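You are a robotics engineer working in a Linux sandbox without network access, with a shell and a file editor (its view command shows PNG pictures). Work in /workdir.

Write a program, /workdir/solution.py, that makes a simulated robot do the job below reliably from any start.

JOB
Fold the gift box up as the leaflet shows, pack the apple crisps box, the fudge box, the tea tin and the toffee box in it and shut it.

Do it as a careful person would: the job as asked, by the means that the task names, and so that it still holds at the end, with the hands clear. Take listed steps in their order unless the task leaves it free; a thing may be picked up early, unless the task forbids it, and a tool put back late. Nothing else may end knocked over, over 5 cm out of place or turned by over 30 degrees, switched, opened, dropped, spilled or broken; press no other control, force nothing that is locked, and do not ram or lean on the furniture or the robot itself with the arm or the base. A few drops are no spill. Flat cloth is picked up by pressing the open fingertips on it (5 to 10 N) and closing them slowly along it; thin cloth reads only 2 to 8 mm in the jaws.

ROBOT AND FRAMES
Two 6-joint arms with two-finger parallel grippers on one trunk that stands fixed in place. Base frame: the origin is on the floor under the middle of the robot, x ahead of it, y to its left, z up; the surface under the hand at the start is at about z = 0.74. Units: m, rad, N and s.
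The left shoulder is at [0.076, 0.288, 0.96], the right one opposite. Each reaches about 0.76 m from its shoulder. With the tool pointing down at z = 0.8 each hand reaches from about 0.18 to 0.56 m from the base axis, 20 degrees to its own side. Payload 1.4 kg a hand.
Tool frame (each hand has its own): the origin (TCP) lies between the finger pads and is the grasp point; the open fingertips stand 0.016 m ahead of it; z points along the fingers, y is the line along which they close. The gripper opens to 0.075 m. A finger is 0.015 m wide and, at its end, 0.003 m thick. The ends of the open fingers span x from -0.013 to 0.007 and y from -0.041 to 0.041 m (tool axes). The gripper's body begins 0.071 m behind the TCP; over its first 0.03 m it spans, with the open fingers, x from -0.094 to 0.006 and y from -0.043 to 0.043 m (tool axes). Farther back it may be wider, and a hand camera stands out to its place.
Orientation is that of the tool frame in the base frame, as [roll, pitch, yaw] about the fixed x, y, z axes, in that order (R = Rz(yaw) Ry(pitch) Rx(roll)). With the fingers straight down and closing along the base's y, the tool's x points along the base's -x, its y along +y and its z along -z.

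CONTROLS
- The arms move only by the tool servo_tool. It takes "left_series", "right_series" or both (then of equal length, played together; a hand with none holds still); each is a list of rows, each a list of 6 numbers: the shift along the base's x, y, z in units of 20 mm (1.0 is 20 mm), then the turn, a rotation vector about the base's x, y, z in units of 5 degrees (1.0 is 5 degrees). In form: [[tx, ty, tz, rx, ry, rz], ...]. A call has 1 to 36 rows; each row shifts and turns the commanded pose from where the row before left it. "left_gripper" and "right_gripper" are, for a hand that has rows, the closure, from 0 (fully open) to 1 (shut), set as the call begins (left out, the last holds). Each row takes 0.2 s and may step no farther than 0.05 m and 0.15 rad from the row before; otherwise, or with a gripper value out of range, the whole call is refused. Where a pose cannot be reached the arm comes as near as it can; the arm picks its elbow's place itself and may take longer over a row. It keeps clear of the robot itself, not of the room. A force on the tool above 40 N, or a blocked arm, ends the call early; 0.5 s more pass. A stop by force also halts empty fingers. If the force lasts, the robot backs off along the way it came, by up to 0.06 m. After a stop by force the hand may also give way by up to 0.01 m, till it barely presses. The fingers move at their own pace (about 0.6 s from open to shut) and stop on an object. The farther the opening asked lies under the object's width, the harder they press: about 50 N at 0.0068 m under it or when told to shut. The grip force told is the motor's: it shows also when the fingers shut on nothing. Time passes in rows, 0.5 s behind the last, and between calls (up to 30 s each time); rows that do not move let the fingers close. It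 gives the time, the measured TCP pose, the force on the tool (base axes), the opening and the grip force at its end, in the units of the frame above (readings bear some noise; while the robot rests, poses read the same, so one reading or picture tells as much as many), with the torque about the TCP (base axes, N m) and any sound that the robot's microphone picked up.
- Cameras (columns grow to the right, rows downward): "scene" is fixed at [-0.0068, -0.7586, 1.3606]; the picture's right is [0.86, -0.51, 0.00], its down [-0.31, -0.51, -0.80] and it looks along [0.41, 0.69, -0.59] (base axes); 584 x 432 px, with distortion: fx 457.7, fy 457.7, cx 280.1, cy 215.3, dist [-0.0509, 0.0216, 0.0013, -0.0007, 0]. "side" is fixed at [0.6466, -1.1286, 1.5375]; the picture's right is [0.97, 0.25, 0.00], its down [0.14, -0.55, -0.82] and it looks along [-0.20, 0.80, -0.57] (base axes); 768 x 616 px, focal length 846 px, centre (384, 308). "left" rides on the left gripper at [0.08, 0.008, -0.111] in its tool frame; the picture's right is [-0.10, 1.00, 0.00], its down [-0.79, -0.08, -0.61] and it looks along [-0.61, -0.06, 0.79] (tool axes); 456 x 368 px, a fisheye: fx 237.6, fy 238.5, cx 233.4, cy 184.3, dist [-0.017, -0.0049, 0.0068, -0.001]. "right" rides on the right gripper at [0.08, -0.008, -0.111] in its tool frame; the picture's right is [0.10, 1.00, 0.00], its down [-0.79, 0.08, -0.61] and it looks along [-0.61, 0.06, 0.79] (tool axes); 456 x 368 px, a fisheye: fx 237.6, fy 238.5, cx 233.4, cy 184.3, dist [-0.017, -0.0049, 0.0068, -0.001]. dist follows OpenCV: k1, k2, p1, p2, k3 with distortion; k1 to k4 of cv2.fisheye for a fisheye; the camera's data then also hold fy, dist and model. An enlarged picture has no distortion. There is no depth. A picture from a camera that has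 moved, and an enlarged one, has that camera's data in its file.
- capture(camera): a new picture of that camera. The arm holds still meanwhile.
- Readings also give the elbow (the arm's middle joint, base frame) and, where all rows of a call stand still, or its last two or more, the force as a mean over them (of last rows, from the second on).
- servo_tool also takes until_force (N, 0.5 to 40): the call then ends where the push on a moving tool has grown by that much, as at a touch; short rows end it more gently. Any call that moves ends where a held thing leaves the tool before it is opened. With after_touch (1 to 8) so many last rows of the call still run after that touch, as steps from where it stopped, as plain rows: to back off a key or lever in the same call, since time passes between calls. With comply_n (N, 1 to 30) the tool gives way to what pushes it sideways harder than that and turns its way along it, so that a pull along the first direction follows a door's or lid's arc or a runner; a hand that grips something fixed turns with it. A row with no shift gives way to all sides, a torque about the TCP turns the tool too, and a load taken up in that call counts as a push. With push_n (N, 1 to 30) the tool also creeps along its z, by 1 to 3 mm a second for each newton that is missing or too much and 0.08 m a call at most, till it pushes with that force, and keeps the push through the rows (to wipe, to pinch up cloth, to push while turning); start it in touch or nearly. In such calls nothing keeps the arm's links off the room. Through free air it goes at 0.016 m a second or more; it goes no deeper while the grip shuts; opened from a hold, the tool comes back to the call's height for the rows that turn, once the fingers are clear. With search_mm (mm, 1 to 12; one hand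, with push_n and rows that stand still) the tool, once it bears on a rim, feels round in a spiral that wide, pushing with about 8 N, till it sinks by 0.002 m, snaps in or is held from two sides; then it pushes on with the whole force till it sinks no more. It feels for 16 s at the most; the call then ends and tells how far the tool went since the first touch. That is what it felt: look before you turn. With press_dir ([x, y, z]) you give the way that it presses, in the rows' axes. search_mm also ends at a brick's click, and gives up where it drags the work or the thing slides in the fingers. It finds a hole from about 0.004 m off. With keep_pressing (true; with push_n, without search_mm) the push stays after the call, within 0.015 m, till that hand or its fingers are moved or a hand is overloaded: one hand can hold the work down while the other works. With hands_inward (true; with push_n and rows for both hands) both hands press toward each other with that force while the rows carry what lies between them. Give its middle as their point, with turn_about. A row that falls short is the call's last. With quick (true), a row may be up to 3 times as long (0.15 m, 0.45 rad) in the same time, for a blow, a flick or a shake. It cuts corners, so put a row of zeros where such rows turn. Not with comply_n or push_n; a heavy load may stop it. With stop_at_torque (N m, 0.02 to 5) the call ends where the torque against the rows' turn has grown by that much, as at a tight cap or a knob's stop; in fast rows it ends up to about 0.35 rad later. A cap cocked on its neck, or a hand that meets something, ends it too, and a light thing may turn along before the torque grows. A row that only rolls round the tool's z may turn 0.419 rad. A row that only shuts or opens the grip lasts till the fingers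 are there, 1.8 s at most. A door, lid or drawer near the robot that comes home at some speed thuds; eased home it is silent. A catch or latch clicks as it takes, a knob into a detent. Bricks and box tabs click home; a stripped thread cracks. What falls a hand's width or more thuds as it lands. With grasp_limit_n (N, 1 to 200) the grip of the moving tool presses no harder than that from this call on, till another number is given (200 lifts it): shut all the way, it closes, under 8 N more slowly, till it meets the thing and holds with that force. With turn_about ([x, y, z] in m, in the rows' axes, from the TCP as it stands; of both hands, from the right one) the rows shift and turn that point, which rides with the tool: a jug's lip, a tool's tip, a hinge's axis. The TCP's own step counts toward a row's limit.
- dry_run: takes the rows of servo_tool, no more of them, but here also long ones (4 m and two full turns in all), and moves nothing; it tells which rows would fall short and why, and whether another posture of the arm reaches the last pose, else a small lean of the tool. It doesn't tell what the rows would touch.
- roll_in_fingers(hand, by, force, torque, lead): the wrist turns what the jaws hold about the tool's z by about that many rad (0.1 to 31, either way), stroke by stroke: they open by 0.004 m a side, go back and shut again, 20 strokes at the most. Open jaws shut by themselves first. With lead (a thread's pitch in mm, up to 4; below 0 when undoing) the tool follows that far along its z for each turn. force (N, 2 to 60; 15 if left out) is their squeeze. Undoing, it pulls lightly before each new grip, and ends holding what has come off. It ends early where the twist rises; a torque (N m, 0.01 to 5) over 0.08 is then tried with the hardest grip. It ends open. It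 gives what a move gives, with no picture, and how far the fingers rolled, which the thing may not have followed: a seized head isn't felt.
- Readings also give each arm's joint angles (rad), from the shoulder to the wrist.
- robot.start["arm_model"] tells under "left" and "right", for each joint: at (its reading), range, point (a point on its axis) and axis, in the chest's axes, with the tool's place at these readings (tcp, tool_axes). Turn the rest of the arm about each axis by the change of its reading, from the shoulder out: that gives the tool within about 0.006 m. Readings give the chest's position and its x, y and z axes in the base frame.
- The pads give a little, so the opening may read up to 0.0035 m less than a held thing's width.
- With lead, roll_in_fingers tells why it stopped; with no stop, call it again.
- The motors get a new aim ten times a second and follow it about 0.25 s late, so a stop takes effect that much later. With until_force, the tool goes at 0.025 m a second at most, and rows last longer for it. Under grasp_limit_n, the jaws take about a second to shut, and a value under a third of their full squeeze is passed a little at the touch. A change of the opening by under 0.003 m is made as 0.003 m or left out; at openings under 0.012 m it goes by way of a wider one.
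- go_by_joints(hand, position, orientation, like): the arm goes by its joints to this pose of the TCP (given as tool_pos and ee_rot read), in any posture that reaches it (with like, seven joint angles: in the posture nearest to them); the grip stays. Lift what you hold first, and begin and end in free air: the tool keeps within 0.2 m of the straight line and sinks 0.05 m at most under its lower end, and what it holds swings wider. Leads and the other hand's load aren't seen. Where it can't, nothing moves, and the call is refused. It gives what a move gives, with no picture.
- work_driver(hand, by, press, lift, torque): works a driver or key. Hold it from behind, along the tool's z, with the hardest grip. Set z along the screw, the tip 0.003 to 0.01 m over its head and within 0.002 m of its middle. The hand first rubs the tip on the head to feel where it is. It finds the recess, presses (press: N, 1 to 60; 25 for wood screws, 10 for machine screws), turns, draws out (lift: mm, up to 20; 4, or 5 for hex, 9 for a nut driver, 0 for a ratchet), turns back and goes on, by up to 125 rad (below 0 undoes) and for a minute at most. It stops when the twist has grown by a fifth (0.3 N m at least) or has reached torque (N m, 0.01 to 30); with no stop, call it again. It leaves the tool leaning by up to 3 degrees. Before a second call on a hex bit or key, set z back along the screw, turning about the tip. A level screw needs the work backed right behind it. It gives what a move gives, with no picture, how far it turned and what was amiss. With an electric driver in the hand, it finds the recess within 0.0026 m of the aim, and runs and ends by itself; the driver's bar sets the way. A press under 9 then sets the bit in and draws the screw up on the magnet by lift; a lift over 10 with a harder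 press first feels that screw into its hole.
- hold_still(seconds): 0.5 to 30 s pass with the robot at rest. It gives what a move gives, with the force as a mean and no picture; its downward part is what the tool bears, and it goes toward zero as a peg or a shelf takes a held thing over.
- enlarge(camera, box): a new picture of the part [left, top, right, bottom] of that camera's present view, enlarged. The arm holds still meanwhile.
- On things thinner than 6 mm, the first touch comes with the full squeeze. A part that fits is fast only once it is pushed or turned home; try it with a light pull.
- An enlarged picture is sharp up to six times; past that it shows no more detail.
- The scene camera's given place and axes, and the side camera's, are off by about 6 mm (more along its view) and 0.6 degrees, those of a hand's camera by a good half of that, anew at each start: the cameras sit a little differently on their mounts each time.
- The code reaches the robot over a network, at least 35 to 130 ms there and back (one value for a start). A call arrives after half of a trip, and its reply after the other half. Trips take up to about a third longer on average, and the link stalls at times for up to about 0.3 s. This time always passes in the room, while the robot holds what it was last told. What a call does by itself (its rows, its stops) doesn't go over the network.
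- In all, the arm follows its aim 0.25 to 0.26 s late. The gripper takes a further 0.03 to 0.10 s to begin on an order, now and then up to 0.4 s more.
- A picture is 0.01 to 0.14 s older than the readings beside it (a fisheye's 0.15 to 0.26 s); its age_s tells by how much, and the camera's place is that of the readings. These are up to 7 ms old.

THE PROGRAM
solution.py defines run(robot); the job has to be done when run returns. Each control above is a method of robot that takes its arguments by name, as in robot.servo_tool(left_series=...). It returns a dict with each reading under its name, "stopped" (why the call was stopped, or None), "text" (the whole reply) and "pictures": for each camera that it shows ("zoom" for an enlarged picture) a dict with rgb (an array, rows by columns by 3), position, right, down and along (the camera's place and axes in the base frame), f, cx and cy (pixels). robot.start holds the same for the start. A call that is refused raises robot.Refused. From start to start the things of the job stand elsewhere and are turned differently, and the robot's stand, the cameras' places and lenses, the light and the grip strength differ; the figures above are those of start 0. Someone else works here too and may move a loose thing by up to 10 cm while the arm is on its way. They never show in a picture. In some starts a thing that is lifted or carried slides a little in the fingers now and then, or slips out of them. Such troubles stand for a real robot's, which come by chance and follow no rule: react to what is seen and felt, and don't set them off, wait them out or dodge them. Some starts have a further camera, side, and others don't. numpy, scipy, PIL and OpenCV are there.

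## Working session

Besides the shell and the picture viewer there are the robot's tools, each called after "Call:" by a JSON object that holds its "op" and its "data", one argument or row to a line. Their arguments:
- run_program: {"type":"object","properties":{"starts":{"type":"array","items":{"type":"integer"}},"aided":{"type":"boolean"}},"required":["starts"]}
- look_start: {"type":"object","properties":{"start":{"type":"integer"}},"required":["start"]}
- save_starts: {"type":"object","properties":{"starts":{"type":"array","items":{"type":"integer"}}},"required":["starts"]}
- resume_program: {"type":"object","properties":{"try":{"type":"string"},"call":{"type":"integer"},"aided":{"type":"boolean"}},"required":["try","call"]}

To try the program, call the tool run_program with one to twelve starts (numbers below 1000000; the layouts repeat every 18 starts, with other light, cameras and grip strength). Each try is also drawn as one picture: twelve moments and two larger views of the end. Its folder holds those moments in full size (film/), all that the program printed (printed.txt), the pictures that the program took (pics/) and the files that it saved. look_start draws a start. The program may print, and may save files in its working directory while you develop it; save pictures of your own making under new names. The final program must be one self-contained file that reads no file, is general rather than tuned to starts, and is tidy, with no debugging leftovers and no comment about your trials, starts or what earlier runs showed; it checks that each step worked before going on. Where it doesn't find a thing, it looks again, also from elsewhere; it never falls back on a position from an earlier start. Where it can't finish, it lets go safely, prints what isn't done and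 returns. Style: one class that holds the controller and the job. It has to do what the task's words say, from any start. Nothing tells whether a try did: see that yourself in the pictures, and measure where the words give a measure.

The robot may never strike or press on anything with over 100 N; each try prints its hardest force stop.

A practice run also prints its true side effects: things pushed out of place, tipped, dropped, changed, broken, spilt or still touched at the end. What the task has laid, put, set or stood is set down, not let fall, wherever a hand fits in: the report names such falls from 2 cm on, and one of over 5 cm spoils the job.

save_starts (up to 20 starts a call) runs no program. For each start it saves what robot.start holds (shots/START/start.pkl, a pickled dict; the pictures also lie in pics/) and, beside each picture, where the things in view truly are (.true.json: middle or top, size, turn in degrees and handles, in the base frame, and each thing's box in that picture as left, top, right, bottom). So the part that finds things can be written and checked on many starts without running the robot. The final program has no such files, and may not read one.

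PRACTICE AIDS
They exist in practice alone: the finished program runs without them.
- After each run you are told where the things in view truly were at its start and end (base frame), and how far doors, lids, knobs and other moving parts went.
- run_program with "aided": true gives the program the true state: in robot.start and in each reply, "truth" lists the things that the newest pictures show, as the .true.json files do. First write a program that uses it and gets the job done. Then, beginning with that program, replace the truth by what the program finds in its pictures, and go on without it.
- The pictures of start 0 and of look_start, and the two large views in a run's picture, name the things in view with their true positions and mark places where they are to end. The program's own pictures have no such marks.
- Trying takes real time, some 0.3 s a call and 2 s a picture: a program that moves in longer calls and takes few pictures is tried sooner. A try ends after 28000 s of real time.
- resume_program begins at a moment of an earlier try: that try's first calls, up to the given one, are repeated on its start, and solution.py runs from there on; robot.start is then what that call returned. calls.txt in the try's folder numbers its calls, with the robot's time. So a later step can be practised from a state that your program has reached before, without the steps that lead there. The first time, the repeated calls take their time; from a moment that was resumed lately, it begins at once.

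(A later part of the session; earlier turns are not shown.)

```bash
cd /workdir; wc -l src/*.py; cat src/p0_head.py; cat src/p1_arm.py
```

```text
  122 src/dev_base.py
    0 src/dev_more.py
  152 src/p0_head.py
  247 src/p1_arm.py
  239 src/p2_vision.py
   79 src/p3_survey.py
   88 src/p4_items.py
  273 src/p5_walls.py
  216 src/p6_sides.py
  171 src/p7_pack.py
   38 src/p8_run.py
 1625 total
"""Fold a die-cut gift box, pack four items in it and shut it.

Lengths are in mm, forces in N, moments in N m and angles in degrees (joint angles in rad).
The world frame is the robot's base frame with z = 0 on the table. The box frame has its origin in
the middle of the box's floor, u toward the lid, v to the left and z up. A pose is a pair: the point
between the fingertips and the rotation matrix of the tool.
"""
import itertools

import cv2
import numpy as np
from scipy.ndimage import map_coordinates
from scipy.optimize import least_squares
from scipy.spatial.transform import Rotation

X, Y, Z = np.eye(3)
SIDE = {'left': 1, 'right': -1}
OTHER = {'left': 'right', 'right': 'left'}

# The robot. Points of the hand are given in the tool's axes, from between the fingertips.
TABLE = np.array([0, 0, 740.0])
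TCP_TO_TIP = 16.0
FULL_GAP = 75.0
SHOULDER = {hand: np.array([60, 300.0 * side, 220]) for hand, side in SIDE.items()}
UPPER_ARM, FOREARM, WRIST_LINK = 264.0, 252.3, 74.0
WRIST = np.array([-44.4, 0, -182.0])
PALM_EDGE = np.array([6, 0, -83.0])
HULL = np.array([[x, y * side, z] for side in (-1, 1) for x, y, z in
                 ((102, 26, -116), (102, 26, -156), (-95, 62, -76), (7, 62, -76), (0, 40, 0))])
JOINT_LOW = np.array([-2.58, -1.535, 0.0, -1.294, -1.535, -2.059])
JOINT_HIGH = np.array([2.58, 2.059, 2.81, 1.776, 1.535, 2.059])
JOINT_STIFFNESS = np.array([80, 80, 80, 10, 10, 10.0])
# Expected size of an arm's errors: joint zeros, base shift and turn, camera shift and turn.
ARM_ERRORS = np.array([0.02, 0.02, 0.02, 0.05, 0.05, 0.05, 12, 12, 6, 0.01, 0.01, 0.01,
                       2.5, 2.5, 2.5, 0.007, 0.007, 0.007])
SCENE_ERRORS = np.array([6, 6, 6, 0.008, 0.008, 0.008])
# From where the left hand looks at the blank to calibrate itself: the angles of tilt(), height, and u aimed at.
CALIBRATION_POSES = (
    (55, -20, 30, 100, 40), (45, 5, 10, 150, 60), (20, -25, 35, 160, 90), (0, -30, -10, 160, 120),
    (0, 5, 0, 100, 40), (-20, 0, 50, 120, 40), (-40, -40, 10, 120, 130), (-60, 12, 28, 100, 20),
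    (-70, -15, 0, 170, 80), (-85, 10, 45, 100, 20), (-95, -35, 30, 150, 110), (-110, -10, 10, 110, 40),
)

# The blank's left half: name -> (parent, point of the crease, axis that folds it up, outline).
CARD = 3.0
PANELS = {
    'floor': (None, None, None, [(-61.5, 0), (-61.5, 103), (61.5, 103), (61.5, 0)]),
    'front': ('floor', (-61.5, 0), Y, [(-113.5, 0), (-116.5, 7), (-123.5, 10), (-123.5, 100), (-61.5, 100),
                                       (-61.5, 0)]),
    'back': ('floor', (61.5, 0), -Y, [(61.5, 0), (61.5, 100), (124.7, 100), (124.7, 0)]),
    'lid': ('back', (124.7, 0), -Y, [(124.7, 0), (124.7, 92.5), (244.1, 92.5), (244.1, 0)]),
    'flap': ('lid', (244.1, 0), -Y, [(244.1, 0), (244.1, 87), (280, 87), (294, 81), (300, 67), (300, 0)]),
    'wing': ('lid', (0, 92.5), X, [(127, 92.5), (130, 104), (138, 118), (155, 133), (178, 146), (218, 146),
                                   (235.5, 92.5)]),
    'front ear': ('front', (0, 100), X, [(-121.5, 100), (-120, 133), (-105.5, 156.5), (-68, 156.5), (-65, 153),
                                         (-65, 100)]),
    'back ear': ('back', (0, 100), X, [(121.5, 100), (120, 133), (105.5, 156.5), (68, 156.5), (65, 153),
                                       (65, 100)]),
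    'outer': ('floor', (0, 103), X, [(-62.5, 103), (-62.5, 166.3), (62.5, 166.3), (62.5, 103)]),
    'ridge': ('outer', (0, 166.3), X, [(-58, 166.3), (-58, 173.1), (58, 173.1), (58, 166.3)]),
    'inner': ('ridge', (0, 173.1), X, [(-58, 173.1), (-55.7, 233.5), (-44, 233.5), (-42, 237), (-22, 237),
                                       (-20, 233.5), (20, 233.5), (22, 237), (42, 237), (44, 233.5),
                                       (55.7, 233.5), (58, 173.1)]),
}
ACROSS = ('floor', 'front', 'back', 'lid', 'flap')
FRONT_CREASE = np.array([-61.5, 0, 1.5])
BACK_CREASE = np.array([61.5, 0, 1.5])
LID_CREASE = np.array([61.5, 0, 64.7])
SIDE_CREASE = np.array([103, 1.5])
EAR_CREASE, EAR_LENGTH, WALL_HEIGHT, LID_LENGTH = 100.0, 57.0, 63.3, 119.4
# Where the box is brought to, so that both hands reach its side walls: x, y and heading.
WORKPLACE = np.array([415.0, 0, 0])

# In packing order: name -> (length, width and height; range of hue in degrees; least saturation).
ITEMS = {
    'apple crisps box': ((70, 44, 30), (72, 118), 0.2),
    'fudge box': ((68, 42, 26), (325, 362), 0.15),
    'tea tin': ((62, 44, 32), (202, 232), 0.23),
    'toffee box': ((66, 40, 24), (14, 29), 0.4),
}
ITEM_SQUEEZE = 8
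CUBE = np.array([[x, y, z] for x in (-0.5, 0.5) for y in (-0.5, 0.5) for z in (0, 1)])


def sin(angle):
    return np.sin(np.radians(angle))


def cos(angle):
    return np.cos(np.radians(angle))


def arc(angle):
    """The unit vector of a plane at this angle."""
    return np.array([cos(angle), sin(angle)])


def unit(vector):
    return np.asarray(vector, float) / np.linalg.norm(vector)


def spin(vector):
    """The matrix of a rotation vector in rad."""
    x, y, z = vector
    size = np.sqrt(x * x + y * y + z * z) + 1e-12
    cross = np.array([[0, -z, y], [z, 0, -x], [-y, x, 0]]) / size
    return np.eye(3) + np.sin(size) * cross + (1 - np.cos(size)) * cross @ cross


def turn(axis, angle):
    return spin(np.radians(angle) * np.asarray(axis, float))


def between(first, second):
    """The rotation vector that leads from one orientation to another."""
    return Rotation.from_matrix(second @ first.T).as_rotvec()


def tilt(body=0, back=0, left=0):
    """Fingers down, the gripper's body toward that bearing, the top leant toward +u and then toward +v."""
    return turn(X, -left) @ turn(Y, back) @ turn(Z, body) @ np.diag([-1.0, 1, -1])


def fingertip(orientation, toward, gap):
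    """The tip of the finger that lies toward a direction, as a point of the hand."""
    return Y * np.sign(orientation[:, 1] @ toward) * gap / 2


def shifted(pose, shift):
    return pose[0] + shift, pose[1]


def backed(pose, distance):
    """The pose drawn back along the fingers."""
    return pose[0] - pose[1][:, 2] * distance, pose[1]


def rim_points():
    """Points round each half panel: its number, the point, the edge's direction, and whether it is straight there."""
    points = []
    for half, (*_, outline) in enumerate(2 * list(PANELS.values())):
        corners = np.c_[outline, np.zeros(len(outline))]
        for start, end in zip(corners, np.roll(corners, -1, axis=0)):
            length = np.linalg.norm(end - start)
            points += [(half, start + unit(end - start) * way, unit(end - start), 2 < way < length - 2)
                       for way in np.arange(0, length, 4)]
    return [np.array(column) for column in zip(*points)]


RIM_HALF, RIM, RIM_ALONG, RIM_STRAIGHT = rim_points()


class GiftBoxJob:
    """The controller of the two arms and the job that it does."""

    def __init__(self, robot):
        self.robot = robot
        self.reply = robot.start
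        self.errors = {hand: np.zeros(18) for hand in SIDE}
        self.scene_error = np.zeros(6)
        self.command = {hand: self.reading(hand) for hand in SIDE}
        self.adrift = set(SIDE)
        self.heard = ''
        self.box = np.zeros(3)
        self.first_place = np.zeros(3)
        self.folds = {}
        self.items = {}
        self.ears = {}
        self.anchor = None

    # ---------------------------------------------------------------- kinematics

    @staticmethod
    def links(hand, joints):
        """The joints' places and axes, and the pose of the tool."""
        heading = spin(Z * joints[0])
        shoulder = SHOULDER[hand] + heading[:, 0] * 20
        elbow = shoulder + heading @ spin(Y * joints[1])[:, 2] * UPPER_ARM
        pitch = elbow + heading @ spin(Y * joints[1:3].sum())[:, 2] * FOREARM
        pitched = heading @ spin(Y * joints[1:4].sum())
        wrist = pitch + pitched[:, 2] * WRIST_LINK
        tool = pitched @ spin(X * joints[4]) @ spin(Z * joints[5])
        places = np.array([SHOULDER[hand], shoulder, elbow, pitch, wrist, wrist])
        axes = np.array([Z, heading[:, 1], heading[:, 1], heading[:, 1], pitched[:, 0], tool[:, 2]])
        return places, axes, (wrist - tool @ WRIST, tool)

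    @staticmethod
    def solve(hand, pose):
        """The joint angles of a pose, and by how much the arm could stretch farther."""
        wrist = pose[0] + pose[1] @ WRIST - SHOULDER[hand]
        heading = np.arctan2(wrist[1], wrist[0])
        tool = spin(-Z * heading) @ pose[1]
        yaw = -np.arcsin(np.clip(tool[1, 2], -1, 1))
        pitch = np.arctan2(tool[0, 2], tool[2, 2]) % (2 * np.pi)
        rest = (spin(Y * pitch) @ spin(X * yaw)).T @ tool
        out = np.hypot(*wrist[:2]) - 20 - WRIST_LINK * np.sin(pitch)
        up = wrist[2] - WRIST_LINK * np.cos(pitch)
        bend = (out ** 2 + up ** 2 - UPPER_ARM ** 2 - FOREARM ** 2) / (2 * UPPER_ARM * FOREARM)
        elbow = np.arccos(np.clip(bend, -1, 1))
        shoulder = np.arctan2(out, up) - np.arctan2(FOREARM * np.sin(elbow), UPPER_ARM + FOREARM * np.cos(elbow))
        joints = [heading, shoulder, elbow, pitch - shoulder - elbow, yaw, np.arctan2(rest[1, 0], rest[0, 0])]
        return np.array(joints), UPPER_ARM + FOREARM - np.hypot(out, up)

    def truly(self, hand, reading, errors=None):
        """Where the tool is when the motors read this pose."""
        errors = self.errors[hand] if errors is None else errors
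        tip, tool = self.links(hand, self.solve(hand, reading)[0] + errors[:6])[2]
        base = spin(errors[9:12])
        return SHOULDER[hand] + base @ (tip - SHOULDER[hand]) + errors[6:9], base @ tool

    def motors(self, hand, pose):
        """What the motors read when the tool truly has this pose, and the stretch that is left."""
        errors = self.errors[hand]
        base = spin(errors[9:12]).T
        tip = SHOULDER[hand] + base @ (pose[0] - errors[6:9] - SHOULDER[hand])
        joints, stretch = self.solve(hand, (tip, base @ pose[1]))
        return joints - errors[:6], stretch

    def room(self, hand, pose):
        """Margins to the joints' ends, the full stretch and the robot's stand; below zero is too near."""
        joints, stretch = self.motors(hand, pose)
        tip, tool = self.links(hand, joints)[2]
        hull = tip + HULL @ tool.T
        plate = np.maximum(hull[:, 0] - 195, hull[:, 2] - 120)
        column = np.linalg.norm((hull - SHOULDER[hand])[:, :2], axis=1) - 85
        ends = np.r_[joints - JOINT_LOW, JOINT_HIGH - joints] - 0.04
        return np.r_[ends, (stretch - 5) / 150, plate / 150, column / 150]

    def reachable(self, hand, pose):
        """The pose, leant about the fingertips by as little as the arm needs."""
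        tip, tool = pose
        for _ in range(30):
            margins = self.room(hand, (tip, tool))
            short = margins < 0
            if not short.any():
                break
            slopes = np.array([(self.room(hand, (tip, spin(axis * 0.01) @ tool)) - margins)[short] / 0.01
                               for axis in (X, Y, Z)]).T
            lean = np.linalg.solve(slopes.T @ slopes + 0.02 * np.eye(3), slopes.T @ (0.004 - margins[short]))
            tool = spin(lean * min(1, 0.05 / (np.linalg.norm(lean) + 1e-9))) @ tool
        return tip, tool

    # ---------------------------------------------------------------- poses in the box's frame

    def axes(self):
        return turn(Z, self.box[2])

    def world(self, point):
        return np.r_[self.box[:2], 0] + self.axes() @ np.asarray(point, float)

    def local(self, point):
        return self.axes().T @ (point - np.r_[self.box[:2], 0])

    def at(self, point, orientation, part=(0, 0, 0)):
        """The pose that puts a part of the hand on a point of the box's frame."""
        tool = self.axes() @ orientation
        return self.world(point) - tool @ np.asarray(part, float), tool

    def hinged(self, pose, point, axis, angle):
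        """The pose swung about a line of the box's frame."""
        centre, swing = self.world(point), turn(self.axes() @ axis, angle)
        return centre + swing @ (pose[0] - centre), swing @ pose[1]

    def loaded(self, hand, pose, force, moment=(0, 0, 0), part=(0, 0, 0)):
        """The command at which the soft arm, held at the pose, exerts this force and moment."""
        pose = self.reachable(hand, pose)
        joints = self.solve(hand, pose)[0]
        places, axes, _ = self.links(hand, joints)
        levers = (pose[0] + pose[1] @ np.asarray(part, float) - places) / 1000
        torques = np.cross(axes, levers) @ self.axes() @ force + axes @ self.axes() @ moment
        return self.links(hand, joints + torques / JOINT_STIFFNESS)[2]

    def press(self, hand, point, orientation, force, part=(0, 0, 0), moment=(0, 0, 0)):
        return self.loaded(hand, self.at(point, orientation, part), force, moment, part)

    # ---------------------------------------------------------------- readings and moves

    def reading(self, hand):
        tool = Rotation.from_euler('xyz', self.reply[hand + '_ee_rot']).as_matrix()
        return np.array(self.reply[hand + '_tool_pos']) * 1000 - TABLE + tool[:, 2] * TCP_TO_TIP, tool

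    def pose(self, hand):
        return self.truly(hand, self.reading(hand))

    def aim(self, hand):
        return self.truly(hand, self.command[hand])

    def tip(self, hand, part=(0, 0, 0)):
        """Where a part of the hand is, in the box's frame."""
        tip, tool = self.pose(hand)
        return self.local(tip + tool @ np.asarray(part, float))

    def gap(self, hand):
        return self.reply[hand + '_opening'] * 1000

    def rows(self, ways, step):
        """The hands' ways, kept abreast, as poses of the motors that lie one row apart."""
        last = {hand: self.aim(hand) for hand in ways}
        rows = {hand: [] for hand in ways}
        for index in range(max(map(len, ways.values()))):
            goal = {hand: way[min(index, len(way) - 1)] for hand, way in ways.items()}
            goal = {hand: self.reachable(hand, pose) for hand, pose in goal.items()}
            swing = {hand: between(last[hand][1], goal[hand][1]) for hand in ways}
            count = max(max(np.linalg.norm(goal[hand][0] - last[hand][0]) / step,
                            np.linalg.norm(swing[hand]) / 0.12, 1) for hand in ways)
            for share in np.linspace(0, 1, int(np.ceil(count)) + 1)[1:]:
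                for hand, (tip, tool) in last.items():
                    pose = tip + (goal[hand][0] - tip) * share, spin(swing[hand] * share) @ tool
                    rows[hand].append(self.links(hand, self.motors(hand, pose)[0])[2])
            last = goal
        return rows

    def series(self, hand, poses):
        """Poses of the motors as rows of servo_tool."""
        chain = [backed(pose, TCP_TO_TIP) for pose in [self.command[hand]] + poses]
        return [np.r_[(b[0] - a[0]) / 20, np.degrees(between(a[1], b[1])) / 5].tolist()
                for a, b in zip(chain, chain[1:])]

    def play(self, ways, gaps=None, step=15, squeeze=None):
        """Move the hands together through their poses. Returns whether they went all the way."""
        rows = self.rows(ways, step)
        options = {hand + '_gripper': float(1 - gap / FULL_GAP) for hand, gap in (gaps or {}).items()}
        if squeeze:
            options['grasp_limit_n'] = squeeze
        self.heard = ''
        while any(rows.values()):
            before = dict(self.command)
            now = {hand: poses[:36] for hand, poses in rows.items()}
            options.update({hand + '_series': self.series(hand, poses) for hand, poses in now.items()})
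            self.reply, options = self.robot.servo_tool(**options), {}
            self.heard += self.reply['text']
            self.adrift |= {hand for hand in rows if hand + ' hand out of reach' in self.reply['text']}
            stop = self.reply['stopped']
            if not stop:
                self.command.update({hand: poses[-1] for hand, poses in now.items()})
                rows = {hand: poses[36:] for hand, poses in rows.items()}
                continue
            # A stop makes both commands the measured poses, so a hand that held still must press anew.
            self.command = {hand: self.reading(hand) for hand in SIDE}
            self.adrift.clear()
            rest = {hand: [self.truly(hand, before[hand])] for hand in SIDE if hand not in rows}
            if 'left the tool' not in stop:
                if rest:
                    self.play(rest)
                return False
            row = int(stop.split('row ')[1].split()[0])
            for hand, poses in rows.items():
                rest[hand] = [self.truly(hand, pose) for pose in poses[min(row, len(poses)) - 1:]]
            rows = self.rows(rest, step)
        return True

    def move(self, hand, way, gap=None, **options):
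        return self.play({hand: way}, None if gap is None else {hand: gap}, **options)

    def grip(self, hand, gap, rows=3, **options):
        self.move(hand, [self.aim(hand)] * rows, gap, **options)
        return self.gap(hand)

    def sweep(self, hand, start, goal):
        """A straight way for the fingertips along which the tool turns as the joints do."""
        start, goal = self.reachable(hand, start), self.reachable(hand, goal)
        first, last = self.solve(hand, start)[0], self.solve(hand, goal)[0]
        count = int(max(np.linalg.norm(goal[0] - start[0]) / 34, np.abs(last - first).max() / 0.115)) + 2
        return [(start[0] + (goal[0] - start[0]) * share, self.links(hand, first + (last - first) * share)[2][1])
                for share in np.linspace(0, 1, count)[1:-1]] + [goal]

    def travel(self, hand, *poses, gap=None):
        """Go through free air, with a short rest at each pose so that no corner is cut."""
        way, last = [], self.aim(hand)
        for pose in poses:
            way += self.sweep(hand, last, pose) + [pose]
            last = pose
        self.require(self.move(hand, way, gap, step=35), 'the %s hand met something on its way' % hand)
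        if hand in self.adrift:
            self.realign(hand)

    def realign(self, hand):
        """Make the robot's commanded pose the one that is kept here again."""
        tcp, tool = backed(self.command[hand], TCP_TO_TIP)
        try:
            self.reply = self.robot.go_by_joints(hand=hand, position=((tcp + TABLE) / 1000).tolist(),
                                                 orientation=Rotation.from_matrix(tool).as_euler('xyz').tolist())
        except self.robot.Refused:
            raise RuntimeError('the %s arm cannot get to where it has to work' % hand) from None
        self.adrift.discard(hand)

    def settle(self, hand, pose, gap=None):
        """Come to a pose in free air, and make up for what friction leaves of the way."""
        self.move(hand, [pose, pose], gap)
        for _ in range(2):
            miss = pose[0] - self.pose(hand)[0]
            if 1.5 < np.linalg.norm(miss) < 12:
                self.move(hand, [shifted(self.aim(hand), miss)])

    @staticmethod
    def require(condition, trouble):
        if not condition:
            raise RuntimeError(trouble)
```

```bash
cd /workdir; cat src/p3_survey.py src/p4_items.py src/p5_walls.py
```

```text
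    # ---------------------------------------------------------------- getting about and looking round

    @staticmethod
    def raised(pose, height):
        """The pose, lifted till all of the hand is above that height."""
        return shifted(pose, Z * max(0, height - (pose[0] + HULL @ pose[1].T)[:, 2].min()))

    def approach(self, hand, pose, gap=None, height=90):
        """Go up, across above the height, and down to a pose in free air."""
        self.travel(hand, self.raised(self.aim(hand), height), self.raised(pose, height), pose, gap=gap)

    def rest(self, hand, height=90):
        self.approach(hand, (np.array([310, 370 * SIDE[hand], 190.0]), tilt()), height=height)

    def survey(self):
        """Find the blank, calibrate both arms and the cameras against it, and find the items."""
        views = [self.view(*shot) for shot in self.robot.start['pictures'].items()]
        self.box = self.search(views, np.arange(-48, 49, 3))
        for hand in SIDE:
            self.rest(hand)
        for _ in range(3):
            views = []
            for hand, side in SIDE.items():
                for body, back, left, height, u in CALIBRATION_POSES:
                    tool = tilt(body * side, back, left * side)
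                    target = np.clip(self.world([u, 0, 0]), [0, -80, 0], [440, 80, 0])
                    tip = np.maximum(target + tool[:, 2] * height / tool[2, 2], [270, -np.inf, 0])
                    self.travel(hand, (tip, tool), gap=FULL_GAP)
                    views.append(self.look(hand))
                self.rest(hand)
            views = [view for view in views + [self.look('scene')] if self.resect(view)]
            if len(views) > 18 and np.percentile(self.adjust(views), 85) < 4.5:
                break
            self.box = self.search([self.look(camera) for camera in ('scene', *SIDE)], np.arange(-60, 61, 3))
        else:
            raise RuntimeError('the blank was not found')
        self.first_place = self.box.copy()
        for name in ITEMS:
            if self.sight(name, views) > 0.1:
                self.scout(name)

    def locate(self, *cameras, loose=(), maybe=()):
        """Find the box anew, and the angles of the loose folds, from where these cameras now are.

        Other states that the folds may be in are tried as well."""
        def best(boxes):
            starts = [{**self.folds, **{key: self.folds.get(key, 0) + more for key in loose}}
                      for more in ((0, -14, 14, -28) if loose else (0,))] + [{**self.folds, **state} for state in maybe]
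            return max((self.align(views, box, start, [10, 10, 4], [1, 0.003], loose)
                        for box in boxes for start in starts), key=lambda trial: trial[3])

        views = [self.look(camera) for camera in cameras]
        fit = best([self.box])
        if fit[3] < 85:
            views += [self.look(camera) for camera in ('scene', *SIDE) if camera not in cameras]
            fit = best([self.box, self.search(views, self.box[2] + np.arange(-30, 31, 3))])
            self.require(fit[3] > 70, 'the box was lost from view')
        #D self.report(views, fit, loose)
        self.box, self.folds = fit[:2]

    def sight(self, name, views):
        """Note where an item shows best in these pictures. Returns the misfit."""
        place, misfit = min((self.spot(view, name) for view in views), key=lambda found: found[1])
        if misfit < 0.14:
            self.items[name] = place
        return misfit

    def scout(self, name):
        """Look for an item all over the table, from one place after another."""
        views = [self.look('scene')]
        for hand, side in SIDE.items():
            for x, y, body, back, left in ((330, 380, 0, 0, 0), (450, 380, 0, -30, 0), (360, 280, -75, -10, 25)):
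                if self.sight(name, views) > 0.08:
                    pose = np.array([x, y * side, 230.0]), tilt(body * side, back, left * side)
                    self.approach(hand, pose, FULL_GAP)
                    views.append(self.look(hand))
            self.rest(hand)
        self.require(self.sight(name, views) < 0.14, 'the %s was not found' % name)

    # ---------------------------------------------------------------- the items

    def hand_for(self, name):
        place = np.r_[self.items[name][:2], 0]
        return 'left' if place[1] + self.local(place)[1] > 0 else 'right'

    def grasp(self, hand, name):
        """The most upright pose in reach that has the jaws round an item's long sides, and how awkward it is."""
        x, y, heading = self.items[name]
        inward = np.degrees(np.arctan2(y - SHOULDER[hand][1], x)) - 30 * SIDE[hand]
        options = itertools.product((0, 180), (0, -15, 15, -28, 28), range(-56, 57, 8), range(-36, 37, 9), (0, -16, 16))
        costs = {(flip + twist, back, left, along): abs(back) / 45 + (twist / 20) ** 2 + (left / 12) ** 2
                 + abs(along) / 20 + 0.05 * (1 - cos(heading + flip - inward))
                 for flip, twist, back, left, along in options}
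        for (twist, back, left, along), cost in sorted(costs.items(), key=lambda option: option[1]):
            tip = np.r_[[x, y] + arc(heading) * along, max(4, ITEMS[name][0][2] - 16 - 9 * min(cost, 1))]
            pose = tip, turn(Z, heading + twist) @ tilt(0, back, left)
            if (tip + HULL @ pose[1].T)[HULL[:, 2] < 0, 2].min() > 10 and self.room(hand, pose).min() > 0:
                return pose, cost
        raise RuntimeError('the %s is out of reach' % name)

    def pick(self, hand, name):
        """Close in on an item by sight, grip it and lift it. Returns the hand's pose in the item's frame."""
        near = False
        for _ in range(12):
            expected = self.items[name]
            self.approach(hand, backed(self.grasp(hand, name)[0], 45 if near else 120), FULL_GAP, height=45)
            misfit = self.sight(name, [self.look(hand)])
            if not near and misfit > 0.14:
                self.scout(name)
            if not (near and misfit < 0.08 and np.linalg.norm((self.items[name] - expected)[:2]) < 15):
                near = misfit < 0.1
                continue
            pose, awkward = self.grasp(hand, name)
            self.move(hand, [backed(pose, 35)] * 2)
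            self.settle(hand, pose)
            self.grip(hand, 0, rows=7, squeeze=ITEM_SQUEEZE)
            if self.holds(hand, name) and self.sight(name, [self.look(hand)]) < 0.14:
                tip, tool = self.pose(hand)
                heading = turn(Z, self.items[name][2])
                offset = heading.T @ (tip - np.r_[self.items[name][:2], 0])
                if abs(offset[0]) < (32 if awkward > 0.8 else 14) and offset[2] < pose[0][2] + 10:
                    self.travel(hand, backed(pose, -45 / pose[1][2, 2]))
                    return offset * [1, 0, 1], heading.T @ tool
            self.grip(hand, FULL_GAP)
            self.move(hand, [backed(pose, 60)])
            near = False
        raise RuntimeError('the %s could not be picked up' % name)

    def holds(self, hand, name):
        return -5 < self.gap(hand) - ITEMS[name][0][1] < 13

    def park(self, name):
        """Set an item down at the side, clear of the folding and easy to take again."""
        for _ in range(4):
            hand = self.hand_for(name)
            if abs(self.items[name][1]) > 420 and self.grasp(hand, name)[1] < 0.3:
                return
            offset, tool = self.pick(hand, name)
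            rim = self.placed(self.frames(self.box, self.folds), RIM_HALF, RIM)[:, :2]
            others = np.array([place[:2] for other, place in self.items.items() if other != name])
            options = []
            for x in np.arange(max(300, self.first_place[0] - 60), 521, 15):
                for y, heading in itertools.product((445, 475), (-55, -30, 0, 125, 150, 180)):
                    place = np.array([x, y * SIDE[hand], heading * SIDE[hand]])
                    pose = np.r_[place[:2], 0] + turn(Z, place[2]) @ offset, turn(Z, place[2]) @ tool
                    space = min(np.linalg.norm(rim - place[:2], axis=1).min() + 30,
                                np.linalg.norm(others - place[:2], axis=1).min(), 105)
                    strain = max(0, -self.room(hand, pose).min())
                    options.append((x / 50 + y / 100 - space + 300 * strain + cos(2 * heading), place, pose))
            _, place, pose = min(options, key=lambda option: option[0])
            self.travel(hand, shifted(pose, Z * 45))
            if self.holds(hand, name):
                self.move(hand, [shifted(pose, Z * 10), shifted(pose, -Z), shifted(pose, -Z)])
                self.grip(hand, FULL_GAP)
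                self.items[name] = place
            self.travel(hand, backed(self.aim(hand), 110), gap=FULL_GAP)
            if self.sight(name, [self.look(hand)]) > 0.1:
                self.scout(name)
        self.require(abs(self.items[name][1]) > 400, 'the %s could not be set aside' % name)

    def clear_table(self):
        for hand, side in SIDE.items():
            names = [name for name in ITEMS if self.hand_for(name) == hand]
            for name in sorted(names, key=lambda name: np.linalg.norm(self.items[name][:2] - [400, 450 * side])):
                self.park(name)
            self.rest(hand)

    # ---------------------------------------------------------------- holding the box

    def within_reach(self, hand, point, body, back, left=0):
        """The orientation, leant toward the robot by as much as it takes to reach the point."""
        while back > -36 and self.room(hand, self.at(point, tilt(body, back, left)))[12] < 0.05:
            back -= 3
        return tilt(body, back, left)

    def hold(self, hand, point, orientation, force=(0, 0, -15), look=True):
        """Press the shut fingertips on the card."""
        self.approach(hand, backed(self.at(point, orientation), 125), FULL_GAP if look else 0)
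        if look:
            self.locate(hand)
        pose = self.at(point, orientation)
        way = [backed(pose, 125), backed(pose, 10), pose, pose]
        self.move(hand, way + [self.loaded(hand, pose, force)] * 3, 0, squeeze=200)

    def unhold(self, hand):
        pose = self.pose(hand)
        self.move(hand, [pose, pose, backed(pose, 110)])

    # ---------------------------------------------------------------- back ears and back wall

    def crease_back_ear(self, hand):
        """Lift a flat ear by the friction of one pad on its edge, get under it and lay it right over."""
        side, holder = SIDE[hand], OTHER[hand]
        hinge, out = np.array([87, EAR_CREASE * side, 0]), Y * side
        spot = [85, -49 * side, 4]
        self.hold(holder, spot, self.within_reach(holder, spot, 0, -10, -22 * side), look=False)
        tool = self.within_reach(hand, hinge + out * 40, 0, -8, 10 * side)
        pad = fingertip(tool, out, 45)
        self.approach(hand, self.at(hinge + out * 68 + Z * 110, tool, pad), FULL_GAP)
        self.locate(hand)

        def push(angle, radius, inward=0, onward=0, down=0):
            along, across = out * cos(angle) + Z * sin(angle), Z * cos(angle) - out * sin(angle)
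            return self.press(hand, hinge + radius * along, turn(X, -side * max(0, angle - 100) / 12) @ tool,
                              onward * across - inward * along - Z * down, pad)

        self.move(hand, [shifted(push(0, 68), Z * 12)] * 2, 45, step=25)
        self.move(hand, [push(2, 68)] + [push(0, 68, down=6)] * 2 + [push(0, 58, down=3)] * 2
                  + [push(0, EAR_LENGTH, force, down=3.5) for force in (1.7, 3.3, 5, 5)])
        self.move(hand, [push(angle, EAR_LENGTH, 4, 1.5) for angle in range(0, 57, 4)], step=6)
        #D self.peek('ear up')
        self.move(hand, [push(50, 62), push(30, 77), push(3, 71), push(5, EAR_LENGTH)], step=12)
        way = [push(angle, np.interp(angle, [0, 45], [EAR_LENGTH, 42]), 0, 0.5 + angle / 80)
               for angle in range(10, 161, 6)]
        self.move(hand, way + [push(168, 40, 0, 4)] + [push(171, 40, 0, 7)] * 3, step=10)
        #D self.peek('ear over')
        self.move(hand, [shifted(push(angle, 48), self.axes() @ out * 5) for angle in range(165, 60, -12)]
                  + [push(45, 90), push(60, 125)], step=20)
        self.folds['back ear', side] = 90
        self.unhold(holder)
        self.rest(holder)
        #D self.peek('ear free')

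    def ear_pose(self, hand, wall, lean, aside=0):
        """The jaws round the hand's own back ear, with the back wall at that angle."""
        u, z = 34 * arc(wall) + 35 * arc(wall + 90)
        return self.at(BACK_CREASE + [u, (EAR_CREASE + aside) * SIDE[hand], z], tilt(0, lean))

    def ear_lean(self, hand, most):
        """The farthest lean toward the lid at which the hand can take its ear, clear of the wing."""
        wall = self.folds.get('back', 0)
        lean = min(most, 42 - 0.85 * wall)
        while lean > -30 and self.room(hand, self.ear_pose(hand, wall, lean)).min() < 0.02:
            lean -= 3
        return lean

    def take_ear(self, hand, most=24):
        """Pinch the back ear, so that the wall turns as the tool does. Returns whether the ear is in the jaws."""
        pose = self.ear_pose(hand, self.folds.get('back', 0), self.ear_lean(hand, most))
        self.approach(hand, backed(pose, 100), FULL_GAP, height=135)
        self.locate(hand, loose=['back'] if self.folds.get('back') else [])
        wall, lean = self.folds.get('back', 0), self.ear_lean(hand, most)
        pose = self.ear_pose(hand, wall, lean)
        self.move(hand, [backed(pose, 70)] + [backed(pose, 35)] * 2, 46, step=25)
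        self.settle(hand, pose)
        if 1.3 < self.grip(hand, 0, rows=4, squeeze=200) < 5:
            self.ears[hand] = wall, lean
            return True
        self.move(hand, [pose, pose, backed(pose, 70)], 46)
        return False

    def swing(self, hand, goal, place=None, press=2):
        """Turn the back wall by the pinched ear, and then slide the box to another place."""
        (start, lean), origin, way = self.ears[hand], self.box, []

        def pose(wall, force):
            held = self.ear_pose(hand, wall, lean + start - wall)
            moment = np.clip(wall / 60, 0, 0.25) - force * (BACK_CREASE - self.local(held[0]))[0] / 1000
            return self.loaded(hand, held, -Z * force, -Y * moment * (goal >= start and force < 5))

        way += [pose(wall, 2) for wall in np.linspace(start, goal, int(abs(goal - start) / 6) + 2)]
        if place is not None:
            shift = place - origin
            for share in np.linspace(0, 1, int(max(np.linalg.norm(shift[:2]) / 13, abs(shift[2]) / 3)) + 2):
                self.box = origin + shift * share
                way.append(pose(goal, 1))
        self.require(self.move(hand, way + [pose(goal, press)] * 2), 'the back wall did not turn')
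        self.ears[hand], self.folds['back'] = (goal, lean + start - goal), goal
        self.require(self.gap(hand) > 1.3, 'the back ear slipped out of the fingers')

    def leave_ear(self, hand):
        del self.ears[hand]
        pose = self.pose(hand)
        self.move(hand, [pose] * 2, step=20)
        self.grip(hand, 26, rows=1)
        self.move(hand, [shifted(backed(pose, 40), Z * 10), shifted(backed(pose, 80), Z * 40)], step=25)

    def stand_back_ear(self, hand):
        for _ in range(3):
            self.crease_back_ear(hand)
            if self.take_ear(hand, -8):
                return
        raise RuntimeError('a back ear could not be lifted')

    def back_ears(self):
        """Stand both back ears up, and by the first of them pull the blank straight in front of the robot."""
        def strain(hand):
            return max(np.linalg.norm((self.world([87, v * SIDE[hand], 0]) - SHOULDER[who])[:2])
                       for who, v in ((hand, 150), (OTHER[hand], -50)))

        first = min(SIDE, key=strain)
        self.stand_back_ear(first)
        self.swing(first, 0, np.array([self.first_place[0] - 15, 0, 0]), press=1)
        self.leave_ear(first)
        self.locate(first)
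        self.rest(first)
        self.stand_back_ear(OTHER[first])
        self.leave_ear(OTHER[first])

    def hand_over(self, hand):
        """Take the back wall by this hand's ear, and free the other hand."""
        self.require(self.take_ear(hand) or self.take_ear(hand), 'a back ear was missed')
        if OTHER[hand] in self.ears:
            self.leave_ear(OTHER[hand])

    def raise_wall(self, hand, place, press=2):
        """Bring the back wall upright by its ears, hand over hand. Returns the hand that holds it.

        As the lid rises it clears the leaflet, and the box moves out from the robot to its place."""
        for _ in range(6):
            self.hand_over(hand)
            wall, lean = self.ears[hand]
            top = min(93, wall + lean + 44)
            if wall < 30:
                self.swing(hand, min(top, 36), np.minimum(place, [self.first_place[0] + 105, 0, 0]))
            self.swing(hand, top, place if top > 55 else None, press if top == 93 else 2)
            #D self.peek('stroke')
            if top == 93:
                return hand
            hand = OTHER[hand]
        raise RuntimeError('the back wall could not be raised')

    def back_wall(self):
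        """Crease the back wall, so that it stays half up."""
        x = min(self.first_place[0] + 160, 424)
        hand = 'left' if self.tip('left')[1] < -self.tip('right')[1] else 'right'
        for _ in range(2):
            hand = self.raise_wall(hand, np.array([x, -10, np.interp(x, [390, 424], [-10, -20])]))
            self.rest(OTHER[hand], height=130)
            self.swing(hand, 56)
            self.leave_ear(hand)
            self.folds['back'] = 44
            self.locate(hand, loose=['back'])
            if self.folds['back'] > 35:
                return self.rest(hand, height=130)
        raise RuntimeError('the back wall did not stay up')

    # ---------------------------------------------------------------- front wall and front ears

    def straddle(self, span, left):
        """Open the right hand over the front wall. Returns its poses under load, one finger on either side."""
        def pose(angle, on_far, on_near, gap=span - 2):
            tool = turn(Y, angle) @ tilt(90, 0, left)
            moment = np.cross(turn(Y, angle) @ X * -gap / 1000, -Z * on_near)
            return self.press('right', [span - 123.5, -57, CARD - 7 * sin(left)], tool, -Z * (on_far + on_near),
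                              fingertip(tool, X, gap), moment)

        self.approach('right', shifted(pose(-2.3, 0, 0, FULL_GAP), Z * 110), FULL_GAP, height=110)
        self.locate('right', loose=['front'] if 'front' in self.folds else [])
        return pose

    def pry(self):
        """Bite the front wall's edge against the floor and rock the hand, so that the wall comes off the table."""
        pose = self.straddle(67, 0)
        self.settle('right', shifted(pose(-2.3, 0, 0, FULL_GAP), Z * 8))
        self.move('right', [pose(-2.3, 13 * share, 12 * share, FULL_GAP) for share in (0.2, 0.5, 1, 1)])
        self.move('right', [pose(-2.3, 13, 12)] * 3, 0, squeeze=20)
        self.move('right', [pose(angle, 21, -1) for angle in np.linspace(-2, 44, 12)])
        #D self.peek('pried')
        self.grip('right', FULL_GAP, rows=1)
        self.move('right', [shifted(pose(44, 0, 0, FULL_GAP), Z * lift) for lift in (2, 45)], step=20)
        self.folds['front'] = 24

    def front_wall(self):
        """Pry the front wall off the table, pinch it upright and lay it over so that it will stand."""
        for attempt in range(6):
            self.pry()
            pose = self.straddle(65, -20)
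            if self.folds['front'] < 23 - 2 * attempt:
                continue
            self.settle('right', shifted(pose(-2.3, 0, 0, FULL_GAP), Z * 8))
            self.move('right', [pose(-2.3, force, 0, FULL_GAP) for force in (3, 10, 17, 17)])
            for gap in (58, 46, 32, 18, 4):
                self.move('right', [pose(-2, 6 + gap / 5, 0, gap)] * 2, max(gap - 8, 0), squeeze=45)
            #D self.peek('pinched')
            if 1.3 < self.gap('right') < 5:
                break
            self.unhold('right')
        else:
            raise RuntimeError('the front wall could not be lifted')
        self.folds['front'] = 86
        self.box[:2] += self.axes()[:2, 0] * (self.tip('right') - FRONT_CREASE)[0]
        self.hold('left', [16, 2, 4], tilt(-55, 9, 35), (-3, 0, -22), look=False)
        self.overfold()
        self.unhold('left')

    def overfold(self):
        hinge, tool = FRONT_CREASE - Y * 62, tilt(105, -22, -25)
        pad = fingertip(tool, -X, 28)

        def push(angle, force):
            along, onward = Z * sin(angle) - X * cos(angle), Z * cos(angle) + X * sin(angle)
            return self.press('right', hinge + 45 * along - 2 * onward, tool, force * onward, pad)

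        self.move('right', [self.press('right', hinge + 45 * share * (Z * sin(80) - X * cos(80)) - 2 * X,
                                       tilt(90 + 15 * share, -22 * share, -25), 4 * X, pad)
                            for share in np.linspace(0.1, 1, 5)], 28, step=12)
        self.move('right', [push(angle, np.interp(angle, [120, 136, 168], [4.5, 5, 9])) for angle in range(88, 169, 8)]
                  + [push(176, 12)] + [push(176, 16)] * 3)
        #D self.peek('overfolded')
        self.move('right', [push(angle, max(0, angle - 95) / 7) for angle in range(170, 79, -10)]
                  + [self.at(hinge + shift, tool, pad) for shift in ([-18, 0, 50], [-22, 0, 90])], step=20)
        self.folds.update({('front ear', side): -38 for side in (1, -1)})
        self.rest('right')
        #D self.peek('front wall')

    def tuck_front_ear(self, hand):
        """Sweep the ear round with one finger and squeeze it on to the front wall."""
        side = SIDE[hand]

        def push(angle, gap, force=1):
            tool = tilt(-90 * side, np.interp(angle, [-55, 30], [12, 0]), 22 * side)
            v, u = np.interp(angle, [90, 150], [43, 37]) * arc(angle)
            point = [u - 65 - 4 * max(0, cos(angle)), side * (EAR_CREASE + v), 43]
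            onward = X * cos(angle) - Y * side * sin(angle)
            return self.press(hand, point, tool, force * (angle < 125) * onward, fingertip(tool, X, gap) - 9 * X)

        for _ in range(3):
            self.approach(hand, shifted(push(-55, 45, 0), Z * 80), FULL_GAP, height=120)
            self.locate(hand)
            self.move(hand, [shifted(push(-55, 45, 0), Z * 40)] * 2, 45, step=25)
            self.move(hand, [push(-55, 45, 0)] * 2 + [push(angle, 45) for angle in range(-45, 106, 10)])
            self.move(hand, [push(120, 34), push(130, 34)], 34)
            self.move(hand, [push(150, 18), push(178, 3), push(178, 3)], 0, squeeze=200)
            doubled = 3.4 < self.gap(hand) < 12
            #D self.peek('tucked')
            self.move(hand, [shifted(push(130, 34, 0), Z * lift) for lift in (0, 20, 50)], 34)
            if doubled:
                self.folds['front ear', side] = 91
                return
        raise RuntimeError('a front ear could not be folded in')

    def front_ears(self):
        """Each hand folds its own front ear in, while the other holds the floor down."""
        for hand in 'right', 'left':
            side = SIDE[OTHER[hand]]
            self.hold(OTHER[hand], [0, 50 * side, 4], tilt(0, -20, 14 * side), (0, 0, -22), look=False)
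            self.tuck_front_ear(hand)
            self.unhold(OTHER[hand])
```

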